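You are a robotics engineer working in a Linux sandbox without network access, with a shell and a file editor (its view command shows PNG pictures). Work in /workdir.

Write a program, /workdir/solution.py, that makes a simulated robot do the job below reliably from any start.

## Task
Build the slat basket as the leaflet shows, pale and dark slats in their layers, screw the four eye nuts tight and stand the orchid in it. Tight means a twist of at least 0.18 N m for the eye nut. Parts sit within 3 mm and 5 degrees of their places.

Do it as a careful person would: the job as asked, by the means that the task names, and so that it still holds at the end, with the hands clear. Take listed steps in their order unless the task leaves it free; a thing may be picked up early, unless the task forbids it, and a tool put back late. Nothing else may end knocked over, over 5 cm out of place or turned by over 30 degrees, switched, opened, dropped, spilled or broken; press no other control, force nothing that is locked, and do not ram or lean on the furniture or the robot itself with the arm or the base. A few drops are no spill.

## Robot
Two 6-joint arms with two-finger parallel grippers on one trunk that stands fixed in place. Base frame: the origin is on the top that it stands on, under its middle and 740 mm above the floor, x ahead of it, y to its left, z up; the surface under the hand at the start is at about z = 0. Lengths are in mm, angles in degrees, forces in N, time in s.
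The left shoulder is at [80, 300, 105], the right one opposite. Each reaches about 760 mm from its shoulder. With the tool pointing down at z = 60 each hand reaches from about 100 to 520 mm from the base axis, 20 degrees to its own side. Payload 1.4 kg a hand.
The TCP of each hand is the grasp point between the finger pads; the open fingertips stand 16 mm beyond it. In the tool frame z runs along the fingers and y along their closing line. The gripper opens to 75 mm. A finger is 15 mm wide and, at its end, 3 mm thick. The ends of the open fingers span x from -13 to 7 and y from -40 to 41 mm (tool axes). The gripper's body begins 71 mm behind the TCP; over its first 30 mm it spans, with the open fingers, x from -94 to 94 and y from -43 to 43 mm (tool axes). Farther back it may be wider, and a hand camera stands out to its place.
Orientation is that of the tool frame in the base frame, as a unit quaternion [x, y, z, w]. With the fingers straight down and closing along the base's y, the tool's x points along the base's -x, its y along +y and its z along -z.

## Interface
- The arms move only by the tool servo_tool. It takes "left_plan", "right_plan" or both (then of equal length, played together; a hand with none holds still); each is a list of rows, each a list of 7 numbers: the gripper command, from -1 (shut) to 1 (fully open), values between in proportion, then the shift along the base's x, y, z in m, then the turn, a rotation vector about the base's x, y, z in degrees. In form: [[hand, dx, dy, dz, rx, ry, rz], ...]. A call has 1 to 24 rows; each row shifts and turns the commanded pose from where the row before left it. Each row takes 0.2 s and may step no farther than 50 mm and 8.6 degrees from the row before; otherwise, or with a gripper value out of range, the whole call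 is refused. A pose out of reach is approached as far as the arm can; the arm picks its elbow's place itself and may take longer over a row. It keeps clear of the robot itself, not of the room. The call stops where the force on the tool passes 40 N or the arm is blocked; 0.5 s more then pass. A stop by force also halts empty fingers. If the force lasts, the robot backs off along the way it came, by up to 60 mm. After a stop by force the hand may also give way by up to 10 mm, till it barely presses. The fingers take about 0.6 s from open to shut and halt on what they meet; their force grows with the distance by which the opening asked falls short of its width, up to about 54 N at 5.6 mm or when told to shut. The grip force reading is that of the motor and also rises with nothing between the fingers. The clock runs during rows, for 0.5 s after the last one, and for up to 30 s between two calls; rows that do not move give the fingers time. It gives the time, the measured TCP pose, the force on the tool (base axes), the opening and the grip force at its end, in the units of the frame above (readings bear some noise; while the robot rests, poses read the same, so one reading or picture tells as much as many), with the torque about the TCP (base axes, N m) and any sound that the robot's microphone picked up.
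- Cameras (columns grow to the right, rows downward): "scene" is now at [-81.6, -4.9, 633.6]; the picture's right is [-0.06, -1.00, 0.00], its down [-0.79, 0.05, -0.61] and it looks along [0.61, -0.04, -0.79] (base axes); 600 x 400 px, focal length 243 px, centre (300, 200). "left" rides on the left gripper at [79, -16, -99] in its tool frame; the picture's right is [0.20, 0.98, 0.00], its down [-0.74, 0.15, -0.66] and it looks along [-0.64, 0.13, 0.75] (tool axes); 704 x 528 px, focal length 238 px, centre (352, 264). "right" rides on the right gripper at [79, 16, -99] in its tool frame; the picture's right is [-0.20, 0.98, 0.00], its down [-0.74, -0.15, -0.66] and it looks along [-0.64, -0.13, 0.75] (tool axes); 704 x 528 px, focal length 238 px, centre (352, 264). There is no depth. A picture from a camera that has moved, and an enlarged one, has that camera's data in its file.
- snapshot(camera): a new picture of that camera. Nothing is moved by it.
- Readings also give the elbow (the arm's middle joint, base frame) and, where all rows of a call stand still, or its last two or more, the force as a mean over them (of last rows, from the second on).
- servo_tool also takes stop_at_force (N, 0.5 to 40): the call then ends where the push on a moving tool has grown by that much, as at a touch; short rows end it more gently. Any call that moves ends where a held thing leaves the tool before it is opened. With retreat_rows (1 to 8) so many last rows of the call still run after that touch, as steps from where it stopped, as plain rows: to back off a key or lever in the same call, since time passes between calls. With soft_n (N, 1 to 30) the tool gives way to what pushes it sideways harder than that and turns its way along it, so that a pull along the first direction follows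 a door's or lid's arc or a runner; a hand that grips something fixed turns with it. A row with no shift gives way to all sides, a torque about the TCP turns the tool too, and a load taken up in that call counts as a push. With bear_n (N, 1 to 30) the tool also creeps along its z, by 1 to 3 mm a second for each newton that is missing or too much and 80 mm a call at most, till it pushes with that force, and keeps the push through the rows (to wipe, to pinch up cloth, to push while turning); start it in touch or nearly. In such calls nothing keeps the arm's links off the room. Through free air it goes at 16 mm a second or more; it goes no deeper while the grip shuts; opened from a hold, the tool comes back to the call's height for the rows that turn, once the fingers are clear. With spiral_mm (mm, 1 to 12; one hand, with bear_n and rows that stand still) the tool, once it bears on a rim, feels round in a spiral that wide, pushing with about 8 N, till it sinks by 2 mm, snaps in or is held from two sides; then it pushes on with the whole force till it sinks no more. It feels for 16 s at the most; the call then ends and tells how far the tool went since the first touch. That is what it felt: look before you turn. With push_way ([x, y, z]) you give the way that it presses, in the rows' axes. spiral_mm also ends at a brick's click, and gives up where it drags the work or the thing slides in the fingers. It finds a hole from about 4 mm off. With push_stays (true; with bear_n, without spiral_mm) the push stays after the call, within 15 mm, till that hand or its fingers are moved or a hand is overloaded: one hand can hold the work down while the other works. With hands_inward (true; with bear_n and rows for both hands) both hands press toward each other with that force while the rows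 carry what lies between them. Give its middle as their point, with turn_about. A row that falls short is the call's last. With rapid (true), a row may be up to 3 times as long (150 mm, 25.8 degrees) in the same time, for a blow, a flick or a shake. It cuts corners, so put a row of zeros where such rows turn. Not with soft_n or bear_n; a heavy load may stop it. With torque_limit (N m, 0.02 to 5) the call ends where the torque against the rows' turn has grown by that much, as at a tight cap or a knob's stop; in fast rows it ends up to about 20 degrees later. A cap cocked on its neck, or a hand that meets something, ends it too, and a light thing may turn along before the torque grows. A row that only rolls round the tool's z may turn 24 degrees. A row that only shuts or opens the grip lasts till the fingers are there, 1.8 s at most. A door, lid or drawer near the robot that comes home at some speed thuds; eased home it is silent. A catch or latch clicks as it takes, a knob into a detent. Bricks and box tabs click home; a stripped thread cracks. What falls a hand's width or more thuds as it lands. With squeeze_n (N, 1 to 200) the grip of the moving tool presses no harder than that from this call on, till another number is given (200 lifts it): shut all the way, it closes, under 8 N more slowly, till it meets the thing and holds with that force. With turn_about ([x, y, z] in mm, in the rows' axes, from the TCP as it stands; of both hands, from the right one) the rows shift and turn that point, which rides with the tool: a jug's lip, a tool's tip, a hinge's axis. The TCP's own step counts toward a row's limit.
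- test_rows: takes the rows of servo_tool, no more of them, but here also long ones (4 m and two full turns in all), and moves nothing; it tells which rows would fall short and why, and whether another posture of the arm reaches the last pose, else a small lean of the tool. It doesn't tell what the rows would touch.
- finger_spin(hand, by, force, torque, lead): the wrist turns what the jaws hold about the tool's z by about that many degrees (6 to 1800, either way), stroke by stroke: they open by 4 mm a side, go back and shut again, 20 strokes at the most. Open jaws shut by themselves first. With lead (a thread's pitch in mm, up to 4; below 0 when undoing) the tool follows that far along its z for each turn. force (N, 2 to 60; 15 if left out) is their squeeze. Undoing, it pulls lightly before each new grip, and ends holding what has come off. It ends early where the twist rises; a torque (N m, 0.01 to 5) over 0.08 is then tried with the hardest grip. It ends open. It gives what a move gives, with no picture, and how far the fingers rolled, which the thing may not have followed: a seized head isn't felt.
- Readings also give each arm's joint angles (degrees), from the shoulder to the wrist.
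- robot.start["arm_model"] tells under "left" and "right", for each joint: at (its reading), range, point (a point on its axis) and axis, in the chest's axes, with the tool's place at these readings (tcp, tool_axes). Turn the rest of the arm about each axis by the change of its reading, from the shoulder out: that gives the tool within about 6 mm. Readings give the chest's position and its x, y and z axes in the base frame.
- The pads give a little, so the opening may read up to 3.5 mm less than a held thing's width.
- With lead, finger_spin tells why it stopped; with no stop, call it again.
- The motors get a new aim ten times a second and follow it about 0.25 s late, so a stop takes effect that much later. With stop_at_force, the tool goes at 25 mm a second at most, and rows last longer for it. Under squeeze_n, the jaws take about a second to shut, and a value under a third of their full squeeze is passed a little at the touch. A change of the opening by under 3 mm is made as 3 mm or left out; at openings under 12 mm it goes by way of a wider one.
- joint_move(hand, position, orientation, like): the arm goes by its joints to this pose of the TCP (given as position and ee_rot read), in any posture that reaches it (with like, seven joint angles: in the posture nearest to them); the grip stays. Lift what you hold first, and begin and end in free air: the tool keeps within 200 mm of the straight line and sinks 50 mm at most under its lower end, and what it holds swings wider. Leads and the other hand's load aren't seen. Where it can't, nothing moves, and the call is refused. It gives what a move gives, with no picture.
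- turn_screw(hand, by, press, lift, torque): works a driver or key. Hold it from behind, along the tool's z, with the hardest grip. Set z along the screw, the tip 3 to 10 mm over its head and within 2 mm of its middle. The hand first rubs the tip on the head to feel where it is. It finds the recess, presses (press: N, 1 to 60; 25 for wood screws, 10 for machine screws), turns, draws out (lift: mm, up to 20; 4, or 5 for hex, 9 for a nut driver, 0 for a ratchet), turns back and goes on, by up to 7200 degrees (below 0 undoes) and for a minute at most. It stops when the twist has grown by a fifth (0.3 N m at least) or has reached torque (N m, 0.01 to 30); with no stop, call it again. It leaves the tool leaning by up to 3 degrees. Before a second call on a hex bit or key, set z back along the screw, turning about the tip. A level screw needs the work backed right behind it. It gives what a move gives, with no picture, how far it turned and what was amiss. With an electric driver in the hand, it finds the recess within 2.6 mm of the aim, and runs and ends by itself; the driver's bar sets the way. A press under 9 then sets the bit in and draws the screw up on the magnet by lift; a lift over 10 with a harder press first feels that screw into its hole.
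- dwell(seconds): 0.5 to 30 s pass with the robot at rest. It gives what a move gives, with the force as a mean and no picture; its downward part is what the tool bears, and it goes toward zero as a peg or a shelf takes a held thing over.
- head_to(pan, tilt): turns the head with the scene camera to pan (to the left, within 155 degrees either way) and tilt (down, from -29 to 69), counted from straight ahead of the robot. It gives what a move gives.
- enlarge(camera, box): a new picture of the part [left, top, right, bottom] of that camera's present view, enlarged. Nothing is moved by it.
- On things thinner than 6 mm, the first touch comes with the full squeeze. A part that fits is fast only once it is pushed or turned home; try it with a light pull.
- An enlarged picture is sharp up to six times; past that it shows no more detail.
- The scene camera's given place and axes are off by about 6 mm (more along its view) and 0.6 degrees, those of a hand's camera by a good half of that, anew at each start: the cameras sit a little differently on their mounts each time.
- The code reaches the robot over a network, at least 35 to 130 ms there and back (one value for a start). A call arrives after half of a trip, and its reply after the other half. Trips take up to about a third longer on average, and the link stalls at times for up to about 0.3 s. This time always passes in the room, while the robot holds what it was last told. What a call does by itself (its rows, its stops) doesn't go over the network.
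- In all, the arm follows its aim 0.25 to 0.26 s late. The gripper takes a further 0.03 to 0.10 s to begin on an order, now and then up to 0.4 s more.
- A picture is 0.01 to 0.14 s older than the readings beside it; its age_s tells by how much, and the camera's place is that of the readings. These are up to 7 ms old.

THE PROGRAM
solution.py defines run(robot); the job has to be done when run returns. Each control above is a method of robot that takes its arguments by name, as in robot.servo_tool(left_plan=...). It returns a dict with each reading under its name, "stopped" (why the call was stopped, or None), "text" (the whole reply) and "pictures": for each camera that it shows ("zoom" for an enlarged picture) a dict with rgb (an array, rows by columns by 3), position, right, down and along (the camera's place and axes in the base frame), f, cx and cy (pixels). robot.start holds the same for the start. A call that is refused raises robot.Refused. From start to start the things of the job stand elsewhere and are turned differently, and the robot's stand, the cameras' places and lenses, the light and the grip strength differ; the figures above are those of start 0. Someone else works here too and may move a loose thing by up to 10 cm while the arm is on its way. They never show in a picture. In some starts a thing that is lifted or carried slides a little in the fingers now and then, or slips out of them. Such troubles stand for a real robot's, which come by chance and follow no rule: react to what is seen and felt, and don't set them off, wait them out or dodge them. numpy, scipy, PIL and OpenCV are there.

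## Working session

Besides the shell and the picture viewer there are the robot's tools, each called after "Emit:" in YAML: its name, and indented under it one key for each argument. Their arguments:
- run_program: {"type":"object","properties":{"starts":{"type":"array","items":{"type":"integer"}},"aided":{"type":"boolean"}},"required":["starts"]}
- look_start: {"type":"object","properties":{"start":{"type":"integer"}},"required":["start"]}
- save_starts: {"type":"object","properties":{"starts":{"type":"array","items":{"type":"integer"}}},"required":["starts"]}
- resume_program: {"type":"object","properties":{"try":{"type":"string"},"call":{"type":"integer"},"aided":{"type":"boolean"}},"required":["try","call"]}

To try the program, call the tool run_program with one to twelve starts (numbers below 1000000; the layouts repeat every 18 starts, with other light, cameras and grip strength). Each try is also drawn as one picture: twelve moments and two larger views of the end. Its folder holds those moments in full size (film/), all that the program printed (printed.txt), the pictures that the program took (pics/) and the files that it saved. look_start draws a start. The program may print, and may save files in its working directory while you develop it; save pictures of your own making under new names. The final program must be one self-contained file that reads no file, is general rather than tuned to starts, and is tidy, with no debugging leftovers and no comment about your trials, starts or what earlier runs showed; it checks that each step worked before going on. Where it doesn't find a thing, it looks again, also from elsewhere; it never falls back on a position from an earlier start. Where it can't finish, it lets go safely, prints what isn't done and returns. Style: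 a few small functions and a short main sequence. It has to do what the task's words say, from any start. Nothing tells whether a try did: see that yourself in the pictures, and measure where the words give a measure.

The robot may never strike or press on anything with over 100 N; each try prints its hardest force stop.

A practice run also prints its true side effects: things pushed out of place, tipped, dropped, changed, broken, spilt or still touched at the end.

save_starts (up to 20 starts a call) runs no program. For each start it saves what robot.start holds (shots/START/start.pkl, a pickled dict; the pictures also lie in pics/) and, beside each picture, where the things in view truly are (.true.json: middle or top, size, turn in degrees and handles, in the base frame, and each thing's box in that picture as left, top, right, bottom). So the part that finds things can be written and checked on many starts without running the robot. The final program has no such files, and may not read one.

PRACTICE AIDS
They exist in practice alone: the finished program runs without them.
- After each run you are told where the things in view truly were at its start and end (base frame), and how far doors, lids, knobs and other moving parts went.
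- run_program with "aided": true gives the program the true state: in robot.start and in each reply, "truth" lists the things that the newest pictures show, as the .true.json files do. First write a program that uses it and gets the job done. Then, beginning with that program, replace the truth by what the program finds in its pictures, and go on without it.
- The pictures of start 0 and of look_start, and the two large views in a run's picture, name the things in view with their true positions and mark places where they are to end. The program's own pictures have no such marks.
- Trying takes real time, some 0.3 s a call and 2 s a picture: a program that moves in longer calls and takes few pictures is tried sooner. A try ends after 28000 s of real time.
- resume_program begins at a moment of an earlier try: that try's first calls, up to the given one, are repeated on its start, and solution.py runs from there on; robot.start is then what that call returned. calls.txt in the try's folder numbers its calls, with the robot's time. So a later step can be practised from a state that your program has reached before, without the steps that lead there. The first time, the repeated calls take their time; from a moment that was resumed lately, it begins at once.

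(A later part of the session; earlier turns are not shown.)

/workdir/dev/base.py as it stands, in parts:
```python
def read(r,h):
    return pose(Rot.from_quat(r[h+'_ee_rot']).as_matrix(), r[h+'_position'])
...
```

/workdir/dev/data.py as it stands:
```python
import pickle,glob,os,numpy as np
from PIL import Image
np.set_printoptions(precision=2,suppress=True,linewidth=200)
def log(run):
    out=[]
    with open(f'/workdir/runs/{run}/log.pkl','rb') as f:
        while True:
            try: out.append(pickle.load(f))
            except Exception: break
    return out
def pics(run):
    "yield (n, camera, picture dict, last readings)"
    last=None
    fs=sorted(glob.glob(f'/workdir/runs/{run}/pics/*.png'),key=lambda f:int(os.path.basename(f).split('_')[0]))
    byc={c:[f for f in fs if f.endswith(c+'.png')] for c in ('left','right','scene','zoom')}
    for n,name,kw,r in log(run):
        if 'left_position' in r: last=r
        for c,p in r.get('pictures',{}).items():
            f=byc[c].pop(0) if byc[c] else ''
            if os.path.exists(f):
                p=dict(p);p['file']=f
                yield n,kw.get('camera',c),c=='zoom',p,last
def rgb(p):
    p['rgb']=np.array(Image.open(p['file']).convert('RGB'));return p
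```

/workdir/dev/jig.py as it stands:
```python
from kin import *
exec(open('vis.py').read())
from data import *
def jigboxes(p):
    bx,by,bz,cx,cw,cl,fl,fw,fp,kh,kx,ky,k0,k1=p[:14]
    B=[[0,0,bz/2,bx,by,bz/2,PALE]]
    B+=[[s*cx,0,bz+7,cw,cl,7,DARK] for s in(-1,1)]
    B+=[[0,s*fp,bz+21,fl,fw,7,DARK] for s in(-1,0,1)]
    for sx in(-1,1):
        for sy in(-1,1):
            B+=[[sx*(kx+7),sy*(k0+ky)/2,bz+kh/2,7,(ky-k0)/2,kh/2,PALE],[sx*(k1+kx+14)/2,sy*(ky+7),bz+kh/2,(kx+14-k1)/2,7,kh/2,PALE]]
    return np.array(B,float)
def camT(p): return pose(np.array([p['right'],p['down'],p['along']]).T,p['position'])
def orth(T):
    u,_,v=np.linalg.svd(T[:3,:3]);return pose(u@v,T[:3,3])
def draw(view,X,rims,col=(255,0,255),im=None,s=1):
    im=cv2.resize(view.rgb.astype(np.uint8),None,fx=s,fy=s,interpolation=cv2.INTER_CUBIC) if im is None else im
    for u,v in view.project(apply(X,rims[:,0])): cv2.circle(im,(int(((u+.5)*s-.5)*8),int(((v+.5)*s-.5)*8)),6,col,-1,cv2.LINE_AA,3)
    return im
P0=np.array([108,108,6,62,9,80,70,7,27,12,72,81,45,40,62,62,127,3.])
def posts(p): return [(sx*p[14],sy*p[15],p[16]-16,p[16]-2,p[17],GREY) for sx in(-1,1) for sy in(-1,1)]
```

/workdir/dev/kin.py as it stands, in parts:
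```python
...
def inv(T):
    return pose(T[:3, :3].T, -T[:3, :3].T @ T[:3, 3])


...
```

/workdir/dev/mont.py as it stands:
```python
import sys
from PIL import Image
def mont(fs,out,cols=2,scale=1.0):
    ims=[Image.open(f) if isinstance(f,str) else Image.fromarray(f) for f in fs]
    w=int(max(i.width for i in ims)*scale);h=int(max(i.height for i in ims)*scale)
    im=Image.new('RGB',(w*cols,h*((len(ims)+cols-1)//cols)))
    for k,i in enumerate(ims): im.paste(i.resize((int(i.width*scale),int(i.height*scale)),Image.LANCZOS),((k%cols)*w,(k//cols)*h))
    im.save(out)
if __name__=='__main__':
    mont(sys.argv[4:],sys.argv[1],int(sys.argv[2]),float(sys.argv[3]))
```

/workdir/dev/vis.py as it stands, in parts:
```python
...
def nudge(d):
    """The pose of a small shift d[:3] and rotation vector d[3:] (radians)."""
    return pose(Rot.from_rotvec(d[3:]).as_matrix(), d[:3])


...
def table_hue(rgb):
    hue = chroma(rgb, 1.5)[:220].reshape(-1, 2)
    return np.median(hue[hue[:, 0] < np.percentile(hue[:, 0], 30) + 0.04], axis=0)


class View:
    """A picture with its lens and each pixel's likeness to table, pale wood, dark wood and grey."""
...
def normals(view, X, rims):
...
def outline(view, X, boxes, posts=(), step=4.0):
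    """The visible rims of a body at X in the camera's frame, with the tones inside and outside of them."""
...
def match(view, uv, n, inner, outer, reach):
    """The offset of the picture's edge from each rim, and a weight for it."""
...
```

View /tmp/a.png

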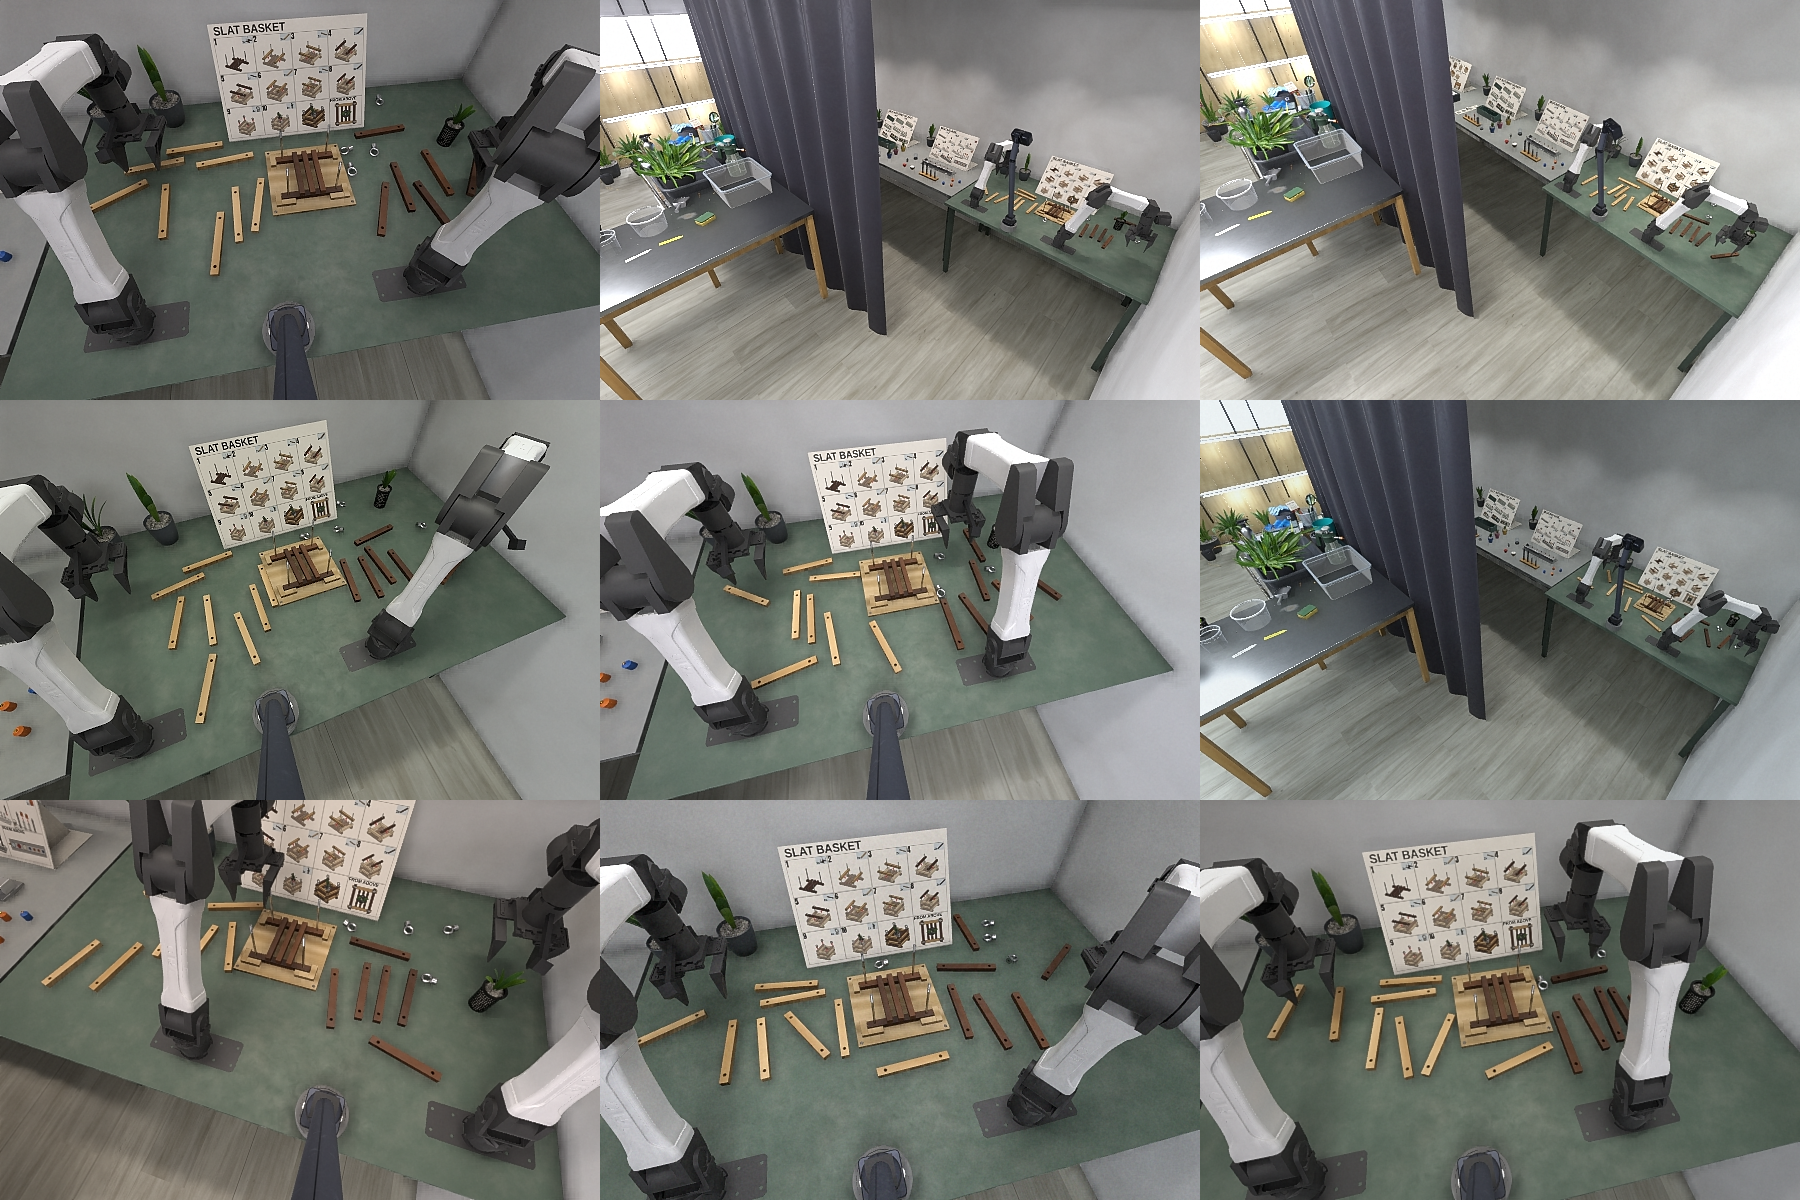

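View /tmp/b.png

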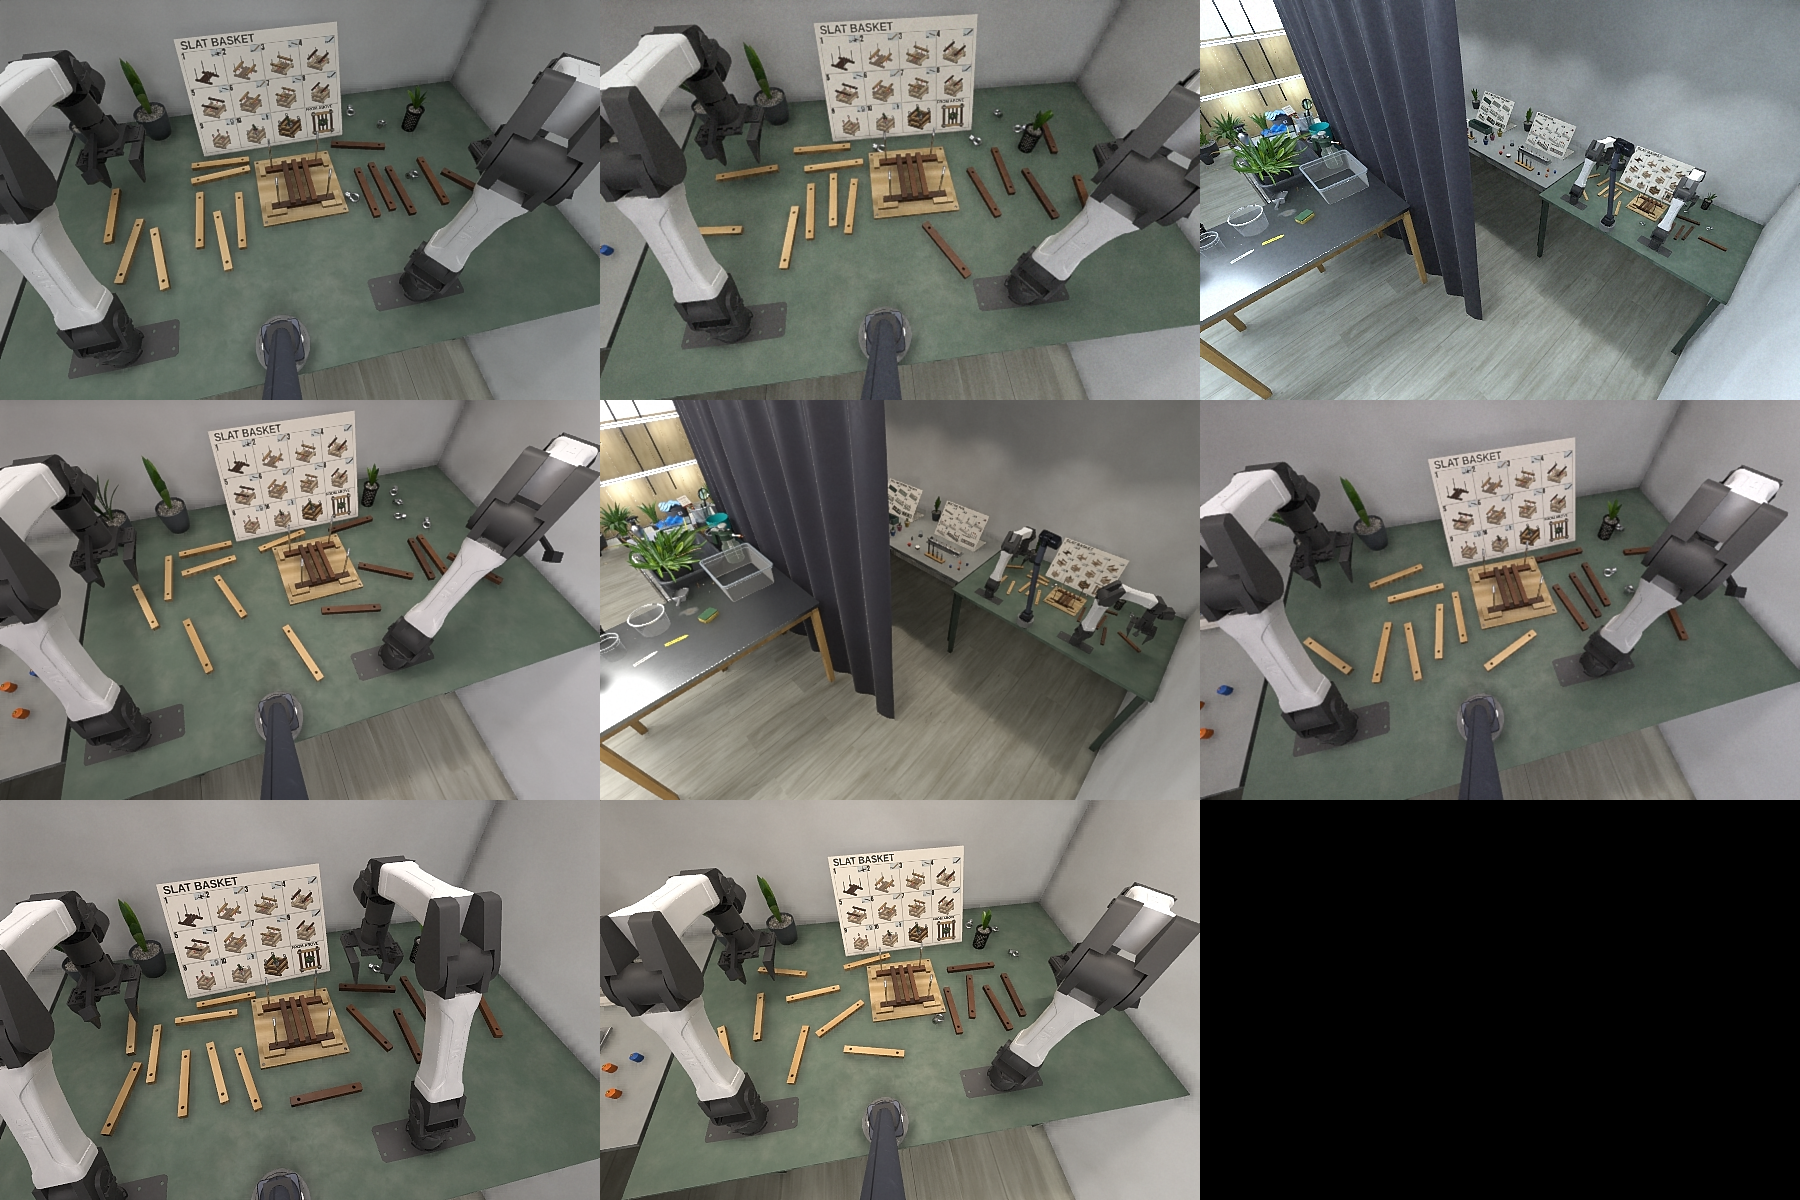

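```bash
cd /workdir/runs/007_start0/pics; python3 ../../../dev/mont.py /tmp/a.png 3 0.9 005_zoom.png 010_zoom.png 016_zoom.png 024_zoom.png 026_zoom.png 034_zoom.png 028_zoom.png 047_zoom.png 055_zoom.png
```

```text
(no output)
```

View /tmp/a.png

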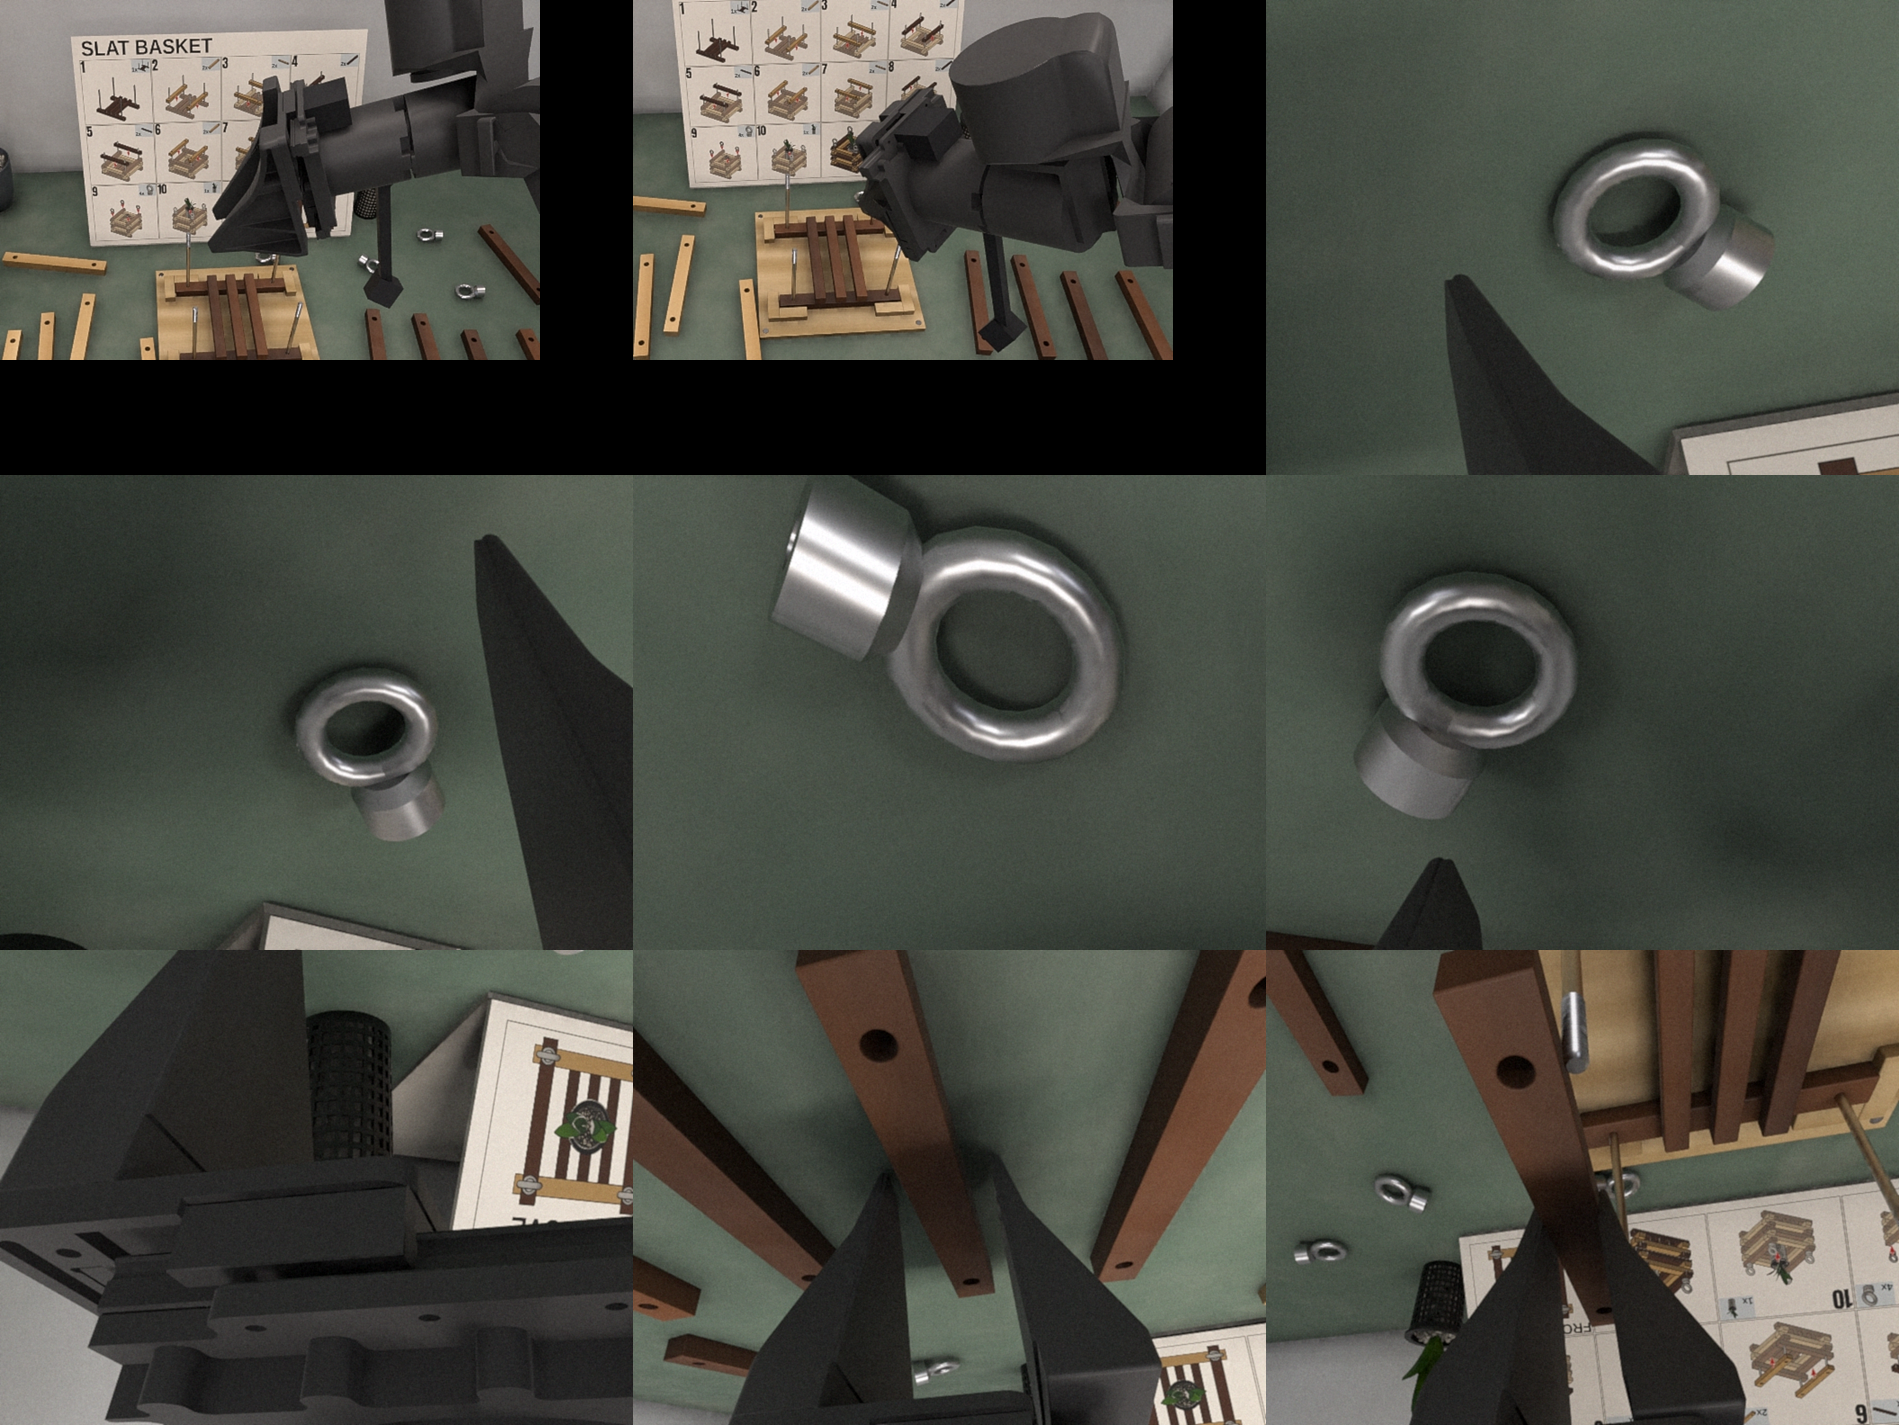

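```bash
cd /workdir/dev; python3 armfit.py 2>&1 | head -30; cat > /tmp/tri.py <<'E'
import sys; sys.path.insert(0,'/workdir/dev')
import os; os.chdir('/workdir/dev')
from jig import *
from collections import defaultdict
G=defaultdict(list)
for n,c,z,p,r in pics('006_start0'):
    if not z and c!='scene': G[c,int(round(r[c+'_width']/18.7))].append(rgb(p)['rgb'])
from mont import mont
ims=[]
for k in (('right',4),('right',1),('left',4),('left',1)):
    im=np.median(np.array(G[k]),0); im=(255*(im/255)**.55).astype(np.uint8); print(k,len(G[k]))
    ims.append(im); Image.fromarray(im).save(f'/tmp/g_{k[0]}{k[1]}.png')
mont(ims,'/tmp/a.png',2,1.3)
E
python3 /tmp/tri.py
```

```text
006_start0 44
(1, 0, 0, 0) [ 373.06 -101.16    0.  ] [0.86 0.85 0.89 0.19 0.11 0.14]
(1, 1, 0, 0) [ 371.28 -100.18    0.01] [0.71 0.65 0.76 0.14 0.11 0.12]
(1, 1, 1, 1) [ 372.15 -100.22    0.01] [0.55 0.43 0.72 0.13 0.1  0.08]
   off [-0.65 -0.74  2.1   1.18 -0.82 -1.51] sag [-0.    0.08 -0.22  0.57  1.62 -0.  ] g-play [-0.   -0.08  0.23  0.13 -0.04 -0.02] dir [-0.09 -0.03 -0.    0.02 -0.06 -0.03] cam [ 0.78 -0.16  7.04 -0.38 -0.04 -0.04]
   off [-0.07 -0.38 -1.57  1.68 -1.06  1.94] sag [-0.    0.08  0.26  0.65  1.21  0.  ] g-play [ 0.    0.13 -0.17  0.19  0.07  0.04] dir [-0.12 -0.05  0.01  0.04 -0.03 -0.01] cam [ 2.2  -1.64 -1.75  0.08 -0.09 -0.15]
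006_start18 43
(1, 0, 0, 0) [ 373.87 -101.59    0.01] [0.86 0.85 0.83 0.19 0.11 0.14]
(1, 1, 0, 0) [ 372.02 -100.71    0.01] [0.7  0.66 0.69 0.14 0.11 0.11]
(1, 1, 1, 1) [ 373.02 -101.16    0.01] [0.54 0.45 0.65 0.12 0.1  0.07]
   off [-0.74 -0.52  1.69  1.32 -0.9  -1.68] sag [ 0.    0.07 -0.18  0.53  1.3  -0.01] g-play [-0.   -0.06  0.19  0.15 -0.02 -0.04] dir [-0.09 -0.03  0.01  0.01 -0.04 -0.02] cam [-1.    0.48  6.31  0.02 -0.15 -0.05]
   off [-0.07 -0.18 -2.01  1.8  -1.07  2.17] sag [ 0.    0.08  0.34  0.56  1.57 -0.01] g-play [ 0.   -0.01 -0.22  0.2   0.04 -0.01] dir [-0.12 -0.05  0.02  0.03 -0.04 -0.02] cam [ 1.02 -1.45 -9.55  0.05  0.02  0.01]
006_start7 35
(1, 0, 0, 0) [370.4  214.24   0.07] [1.07 0.98 0.95 0.24 0.14 0.16]
(1, 1, 0, 0) [369.6  215.24   0.07] [1.05 0.89 0.78 0.21 0.14 0.15]
(1, 1, 1, 1) [370.76 216.51   0.08] [0.63 0.49 0.65 0.17 0.13 0.12]
   off [-4.39 -0.6   2.72  2.7  -0.23  2.37] sag [ 0.    0.1  -0.42  0.87  0.71  0.01] g-play [-0.    0.2   0.3   0.3  -0.01  0.03] dir [-0.17 -0.08  0.    0.   -0.03 -0.05] cam [-2.01 -3.79 -5.16 -0.29  0.04  0.09]
   off [ 4.66  0.53 -1.75 -6.15  1.88 -3.08] sag [ 0.    0.05  0.33  0.13  2.05 -0.09] g-play [ 0.    0.06 -0.19 -0.69 -0.25 -0.47] dir [-0.16 -0.13 -0.03  0.03 -0.07 -0.16] cam [ 4.43  2.41  1.24  0.16 -0.09 -0.36]
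[ 0.    5.52  5.04  0.47 -0.03 -0.  ] [0.   2.3  0.19 0.12 0.11 0.01]
('right', 4) 10
('right', 1) 4
('left', 4) 10
('left', 1) 4
```

View /tmp/a.png

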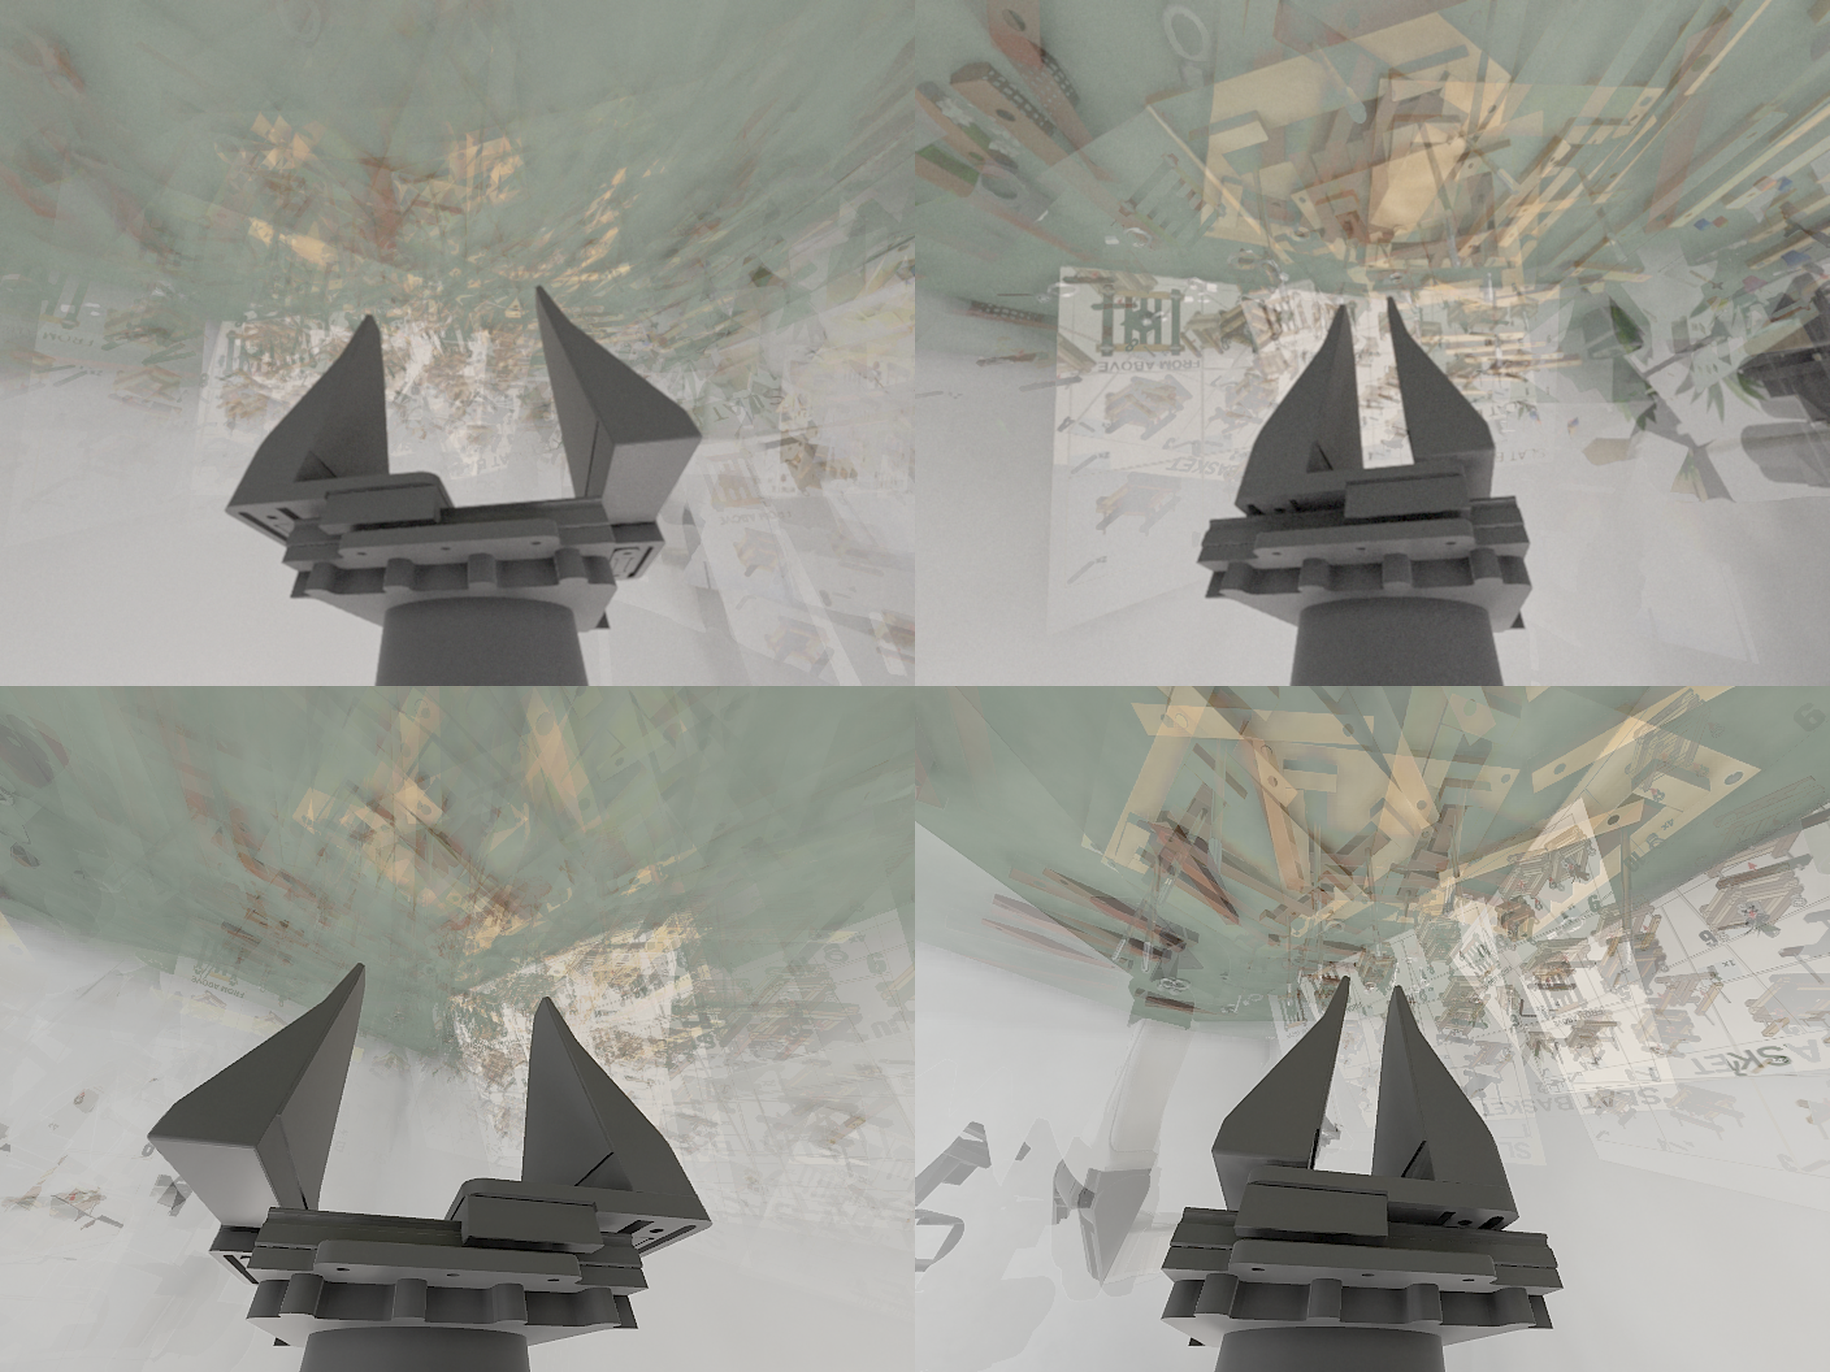

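```bash
cd /workdir/dev; cat > /tmp/tri.py <<'E'
import sys; sys.path.insert(0,'/workdir/dev')
import os; os.chdir('/workdir/dev')
from jig import *
exec(open('base.py').read())
s=log('006_start0')[0][3]
D={'left':[0.78,-0.16,7.04,-0.38,-0.04,-0.04],'right':[2.2,-1.64,-1.75,0.08,-0.09,-0.15]}
M={h:inv(read(s,h))@orth(camT(s['pictures'][h]))@nudge(np.r_[D[h][:3],np.radians(D[h][3:])]) for h in D}
def ray(h,u,v): 
    d=M[h][:3,:3]@[(u/1.3-352)/238.4,(v/1.3-264)/238.4,1]; return M[h][:3,3],d/np.linalg.norm(d)
def onplane(h,u,v,y):
    o,d=ray(h,u,v); return o+d*(y-o[1])/d[1]
def tri(obs):
    A=np.zeros((3,3));b=np.zeros(3)
    for h,u,v,dy in obs:
        o,d=ray(h,u,v);o=o-[0,dy,0];P=np.eye(3)-np.outer(d,d);A+=P;b+=P@o
    p=np.linalg.solve(A,b)
    return p,[np.linalg.norm(np.cross(p-(ray(h,u,v)[0]-[0,dy,0]),ray(h,u,v)[1])).round(1) for h,u,v,dy in obs]
a,b=37.4,9.35
print('tipA',tri([('right',369,316,-a),('right',428,305,-b),('left',361,278,-a),('left',431,290,-b)]))
print('tipB',tri([('right',540,287,a),('right',475,298,b),('left',547,312,a),('left',483,300,b)]))
print('B outer front',tri([('right',701,434,a),('right',579,445,b)]))
print('B inner front',tri([('right',612,442,a),('right',497,455,b)]))
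print('A outer front (left)',tri([('left',150,449,-a),('left',297,465,-b)]))
print('A outer base (right)',tri([('right',224,511,-a),('right',321,503,-b)]))
print('B outer base (left)',tri([('left',712,535,a),('left',599,526,b)]))
print('rack end (right)',tri([('right',436,474,-a),('right',574,460,-b)]))
for uv in ((373,318),(380,335),(383,360),(386,420),(389,474),(366,322),(340,400),(300,470)): print('A inner',uv,onplane('right',*uv,-a))
for uv in ((541,314),(534,335),(528,400),(523,490)): print('B inner L',uv,onplane('left',*uv,a))
for uv in ((537,292),(539,320),(555,400),(574,496),(612,442)): print('B inner R',uv,onplane('right',*uv,a))
print('body',tri([('right',287,537,0),('left',252,551,0)]),tri([('right',657,516,0),('left',639,573,0)]),tri([('right',290,598,0),('left',247,629,0)]),tri([('right',616,588,0),('left',628,641,0)]))
E
python3 /tmp/tri.py
```

```text
tipA (array([ 3.44, -2.13, 21.13]), [np.float64(0.9), np.float64(1.7), np.float64(1.7), np.float64(1.0)])
tipB (array([ 5.1 ,  2.69, 17.78]), [np.float64(1.2), np.float64(1.1), np.float64(1.3), np.float64(1.3)])
B outer front (array([  6.41,  26.1 , -57.37]), [np.float64(0.2), np.float64(0.2)])
B inner front (array([  7.63,   5.54, -58.1 ]), [np.float64(0.1), np.float64(0.1)])
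A outer front (left) (array([  6.45, -25.71, -62.5 ]), [np.float64(0.2), np.float64(0.2)])
A outer base (right) (array([  7.72, -21.36, -66.3 ]), [np.float64(0.1), np.float64(0.1)])
B outer base (left) (array([  8.38,  20.92, -70.67]), [np.float64(0.0), np.float64(0.0)])
rack end (right) (array([ 20.34,  40.08, -68.11]), [np.float64(0.0), np.float64(0.0)])
A inner (373, 318) [  3.67 -37.4   20.04]
A inner (380, 335) [ -6.11 -37.4   18.98]
A inner (383, 360) [-14.87 -37.4   10.12]
A inner (386, 420) [-31.08 -37.4  -13.59]
A inner (389, 474) [-44.67 -37.4  -32.85]
A inner (366, 322) [  7.5 -37.4  11.9]
A inner (340, 400) [  5.89 -37.4  -30.91]
A inner (300, 470) [ 11.65 -37.4  -58.98]
B inner L (541, 314) [ 3.6  37.4  15.38]
B inner L (534, 335) [-6.26 37.4  12.63]
B inner L (528, 400) [-24.93  37.4   -9.7 ]
B inner L (523, 490) [-45.4   37.4  -39.67]
B inner R (537, 292) [11.18 37.4   6.99]
B inner R (539, 320) [-1.42 37.4   5.06]
B inner R (555, 400) [-18.92  37.4  -23.33]
B inner R (574, 496) [-37.02  37.4  -51.79]
B inner R (612, 442) [ 25.31  37.4  -67.88]
body (array([ 10.6 , -34.86, -77.04]), [np.float64(2.3), np.float64(2.3)]) (array([ -9.27,  50.61, -71.89]), [np.float64(2.6), np.float64(2.6)]) (array([  5.49, -32.65, -86.48]), [np.float64(1.7), np.float64(1.7)]) (array([  0.69,  34.55, -86.32]), [np.float64(1.6), np.float64(1.6)])
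```

```bash
cd /workdir/dev; cat ba.py t2.py; cat /workdir/runs/006_start0/pics/000_left.json
```

```text
from jig import *
from mont import mont
fits={(f[0],f[1]):f[4] for f in pickle.load(open('fits2.pkl','rb'))}
V=[]
for run in ('006_start0','006_start18'):
    tint={}
    for n,c,z,p,r in pics(run):
        if c=='scene': continue
        if n==0: tint[c]=table_hue(rgb(p)['rgb']);continue
        if z and len(V)<80: V.append([View(rgb(p),tint[c]),fits[run,n]])
names='bx by bz cx cw cl fl fw fp kh kx ky k0 k1 rx ry rt rr ox oy oa'.split()
p=np.array([108,108,8,62,9,80,71,7,27,12,72.5,81.5,45,40,62,62,129.5,3,0,0,0])
def model(p): return jigboxes(p),posts(p)
def pts(p,idx,loc):
    B,Q=model(p);Q=np.array(Q);P=np.zeros((len(idx),3));m=idx>=0
    P[m]=B[idx[m],:3]+B[idx[m],3:6]*loc[m]
    k=-idx[~m]-1;P[~m]=np.c_[Q[k,:2]+p[17]*loc[~m,:2],loc[~m,2]]
    base=(~m)|((idx>=1)&(idx<=5));P[base]=apply(pose(rz(np.radians(p[20])),[p[18],p[19],0]),P[base])
    return P
sig=np.array([3,3,1,.02,.5,1,2,1,2,2,2,2,4,4,2,2,1e-3,1,1,1,1]);p0=p.copy()
for it in range(5):
    H=np.diag(sig**-2.);g=-H@(p-p0);B,Q=model(p);st=[]
    for w_ in V:
        v,X=w_;rims,inner,outer=outline(v,X,B,Q)
        d=np.abs(np.abs(rims[:,None,0]-B[:,:3])-B[:,3:6]);ins=(np.abs(rims[:,None,0]-B[:,:3])<=B[:,3:6]+1e-6).all(-1)&((d<1.1).sum(-1)>=2)&(B[:,6]==inner[:,None])
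        idx=ins.argmax(1);loc=(rims[:,0]-B[idx,:3])/B[idx,3:6];m=inner==GREY
        k=np.linalg.norm(rims[m,0][:,None,:2]-np.array(Q)[:,:2],axis=-1).argmin(1);idx[m]=-k-1;loc[m]=np.c_[(rims[m,0,:2]-np.array(Q)[k,:2])/p[17],rims[m,0,2]]
        rims[:,0]=pts(p,idx,loc)
        P,uv,n=normals(v,X,rims);off,w=match(v,uv,n,inner,outer,4 if it<3 else 3)
        w=w/(1+(off/(2 if it<3 else 1.2))**2)**2*.2
        gg=v.f/P[:,2:]*np.c_[n,-(n*P[:,:2]).sum(1)/P[:,2]]@X[:3,:3];J=np.c_[gg,np.cross(rims[:,0],gg)]
        K=np.array([((pts(p+1e-3*e,idx,loc)-rims[:,0])*gg).sum(1)*1e3 for e in np.eye(len(p))]).T
        A=np.linalg.inv(J.T@(w[:,None]*J));C=J.T@(w[:,None]*K);b=J.T@(w*off)
        H+=K.T@(w[:,None]*K)-C.T@A@C;g+=K.T@(w*off)-C.T@A@b;st.append((A,C,b,np.median(np.abs(off[w>0]))))
    dp=np.linalg.solve(H,g);p=p+dp
    for w_,(A,C,b,_) in zip(V,st): w_[1]=w_[1]@nudge(A@(b-C@dp))
print(np.mean([s[3] for s in st]),' '.join('%s=%.2f'%x for x in zip(names,p)))
np.save('p.npy',p)
ims=[]
B,Q=model(p)
for v,X in V:
  for q in Q:
    P=apply(X,[q[0],q[1],p[16]]);u,w=v.project(P).astype(int)
    if P[2]<150 and 40<u<660 and 40<w<480 and len(ims)<12:
      r=np.array([[[q[0]+rr*np.cos(a),q[1]+rr*np.sin(a),p[16]+dz]]*3 for a in np.arange(0,6.28,.5) for rr,dz in((2,0),(3,-20))]);ims.append(draw(v,X,r,s=3)[(w-40)*3:(w+40)*3,(u-40)*3:(u+40)*3])
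mont(ims,'/tmp/a.png',6,1)
from jig import *
p=np.array([108.1,108.1,7.6,62,8.8,80.2,70.5,6.6,27,12,72.7,81.2,45,40,62,62,128.6,2.75])
out=[]
for run,B in (('006_start0',pose(rz(.0),[375,-103,0])),('006_start18',pose(rz(.0),[375,-103,0])),('006_start7',pose(rz(.0),[372,200,0]))):
    tint={};prev={}
    for n,c,z,pp,r in pics(run):
        if c=='scene': continue
        rgb(pp)
        if n==0: tint[c]=table_hue(pp['rgb']);continue
        v=View(pp,tint[c]);E=lambda v,X:outline(v,X,jigboxes(p),posts(p))
        if not z:
            best=[]
            for a in (-4,0,4):
                X=pose(rz(np.radians(a)))@inv(orth(camT(pp)))@B
                X=slide(v,X,E,26)
                best.append(fit(v,X,E,spread(10,4),(8,8,5,4,2)))
            X,I,sh=max(best,key=lambda b:b[2]);X1=X
        else:
            X,I,sh=fit(v,X,E,spread(10,4),(4,3,2))
            out.append((run,n,c,orth(camT(pp)),X,I,sh,X1))
pickle.dump(out,open('fits2.pkl','wb'))
print(np.array([o[6] for o in out]))
d=np.array([twist(inv(o[4])@o[7]) for o in out]);print(d.mean(0)*[1,1,1,57,57,57],d.std(0)*[1,1,1,57,57,57])
{"position": [321.3, 280.8, 212.1], "right": [-0.2047, 0.9788, -0.0004], "down": [0.7526, 0.1576, 0.6394], "along": [0.6259, 0.1307, -0.769], "f": 238.4, "cx": 352.0, "cy": 264.0, "age_s": 0.055}
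```

```bash
cd /workdir/dev; cat > /tmp/f.py <<'E'
import sys; sys.path.insert(0,'/workdir/dev')
import os; os.chdir('/workdir/dev')
from jig import *
fits={(f[0],f[1]):f for f in pickle.load(open('fits2.pkl','rb'))}
p=np.array([108.1,108.1,7.6,62,8.8,80.2,70.5,6.6,27,12,72.7,81.2,45,40,62,62,128.6,2.75]);B,Q=jigboxes(p),posts(p)
for run in ('006_start0','006_start18','006_start7'):
    tint={};V={'left':[],'right':[]}
    for n,c,z,pp,r in pics(run):
        if c=='scene': continue
        if n==0: tint[c]=table_hue(rgb(pp)['rgb']);continue
        if z and fits[run,n][6]>.7: V[c].append([View(rgb(pp),tint[c]),fits[run,n][4]])
    for c in V:
      for use in ([0],[0,1,2,3]):
        k=np.zeros(4);H=np.eye(4)*1e-3;g=np.zeros(4)
        for v,X in V[c]:
            rims,inner,outer=outline(v,X,B,Q)
            P,uv,n=normals(v,X,rims);off,w=match(v,uv,n,inner,outer,4)
            w=w/(1+(off/1.5)**2)**2*.2
            gg=v.f/P[:,2:]*np.c_[n,-(n*P[:,:2]).sum(1)/P[:,2]]@X[:3,:3];J=np.c_[gg,np.cross(rims[:,0],gg)]
            xy=P[:,:2]/P[:,2:];rad=(xy*n).sum(1)*v.f
            K=np.c_[rad,rad*(xy**2).sum(1),n*v.f/238]
            A=np.linalg.inv(J.T@(w[:,None]*J));C=J.T@(w[:,None]*K);b=J.T@(w*off)
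            H+=K.T@(w[:,None]*K)-C.T@A@C;g+=K.T@(w*off)-C.T@A@b
        H=H[np.ix_(use,use)];print(run,c,np.round(np.linalg.solve(H,g[use]),4).tolist(),np.round(np.sqrt(np.diag(np.linalg.inv(H))),4).tolist())
E
python3 /tmp/f.py
```

```text
006_start0 left [0.0008] [0.0021]
006_start0 left [0.0001, 0.0001, 0.1838, -0.2937] [0.003, 0.0016, 0.3886, 0.5862]
006_start0 right [0.0029] [0.0019]
006_start0 right [0.0038, 0.0011, -0.0748, -0.152] [0.0026, 0.0018, 0.3842, 0.5208]
006_start18 left [0.0017] [0.0021]
006_start18 left [0.0012, 0.0005, 0.2282, -0.3955] [0.003, 0.0016, 0.3931, 0.5864]
006_start18 right [0.0033] [0.002]
006_start18 right [0.0046, 0.001, 0.0326, 0.0207] [0.0027, 0.002, 0.407, 0.5934]
006_start7 left [0.0009] [0.0016]
006_start7 left [0.0028, 0.0013, -0.1469, -0.1005] [0.0023, 0.0014, 0.3636, 0.3661]
006_start7 right [0.0013] [0.0027]
006_start7 right [0.0021, 0.0011, -0.2809, -0.2237] [0.004, 0.003, 0.5343, 0.9932]
```

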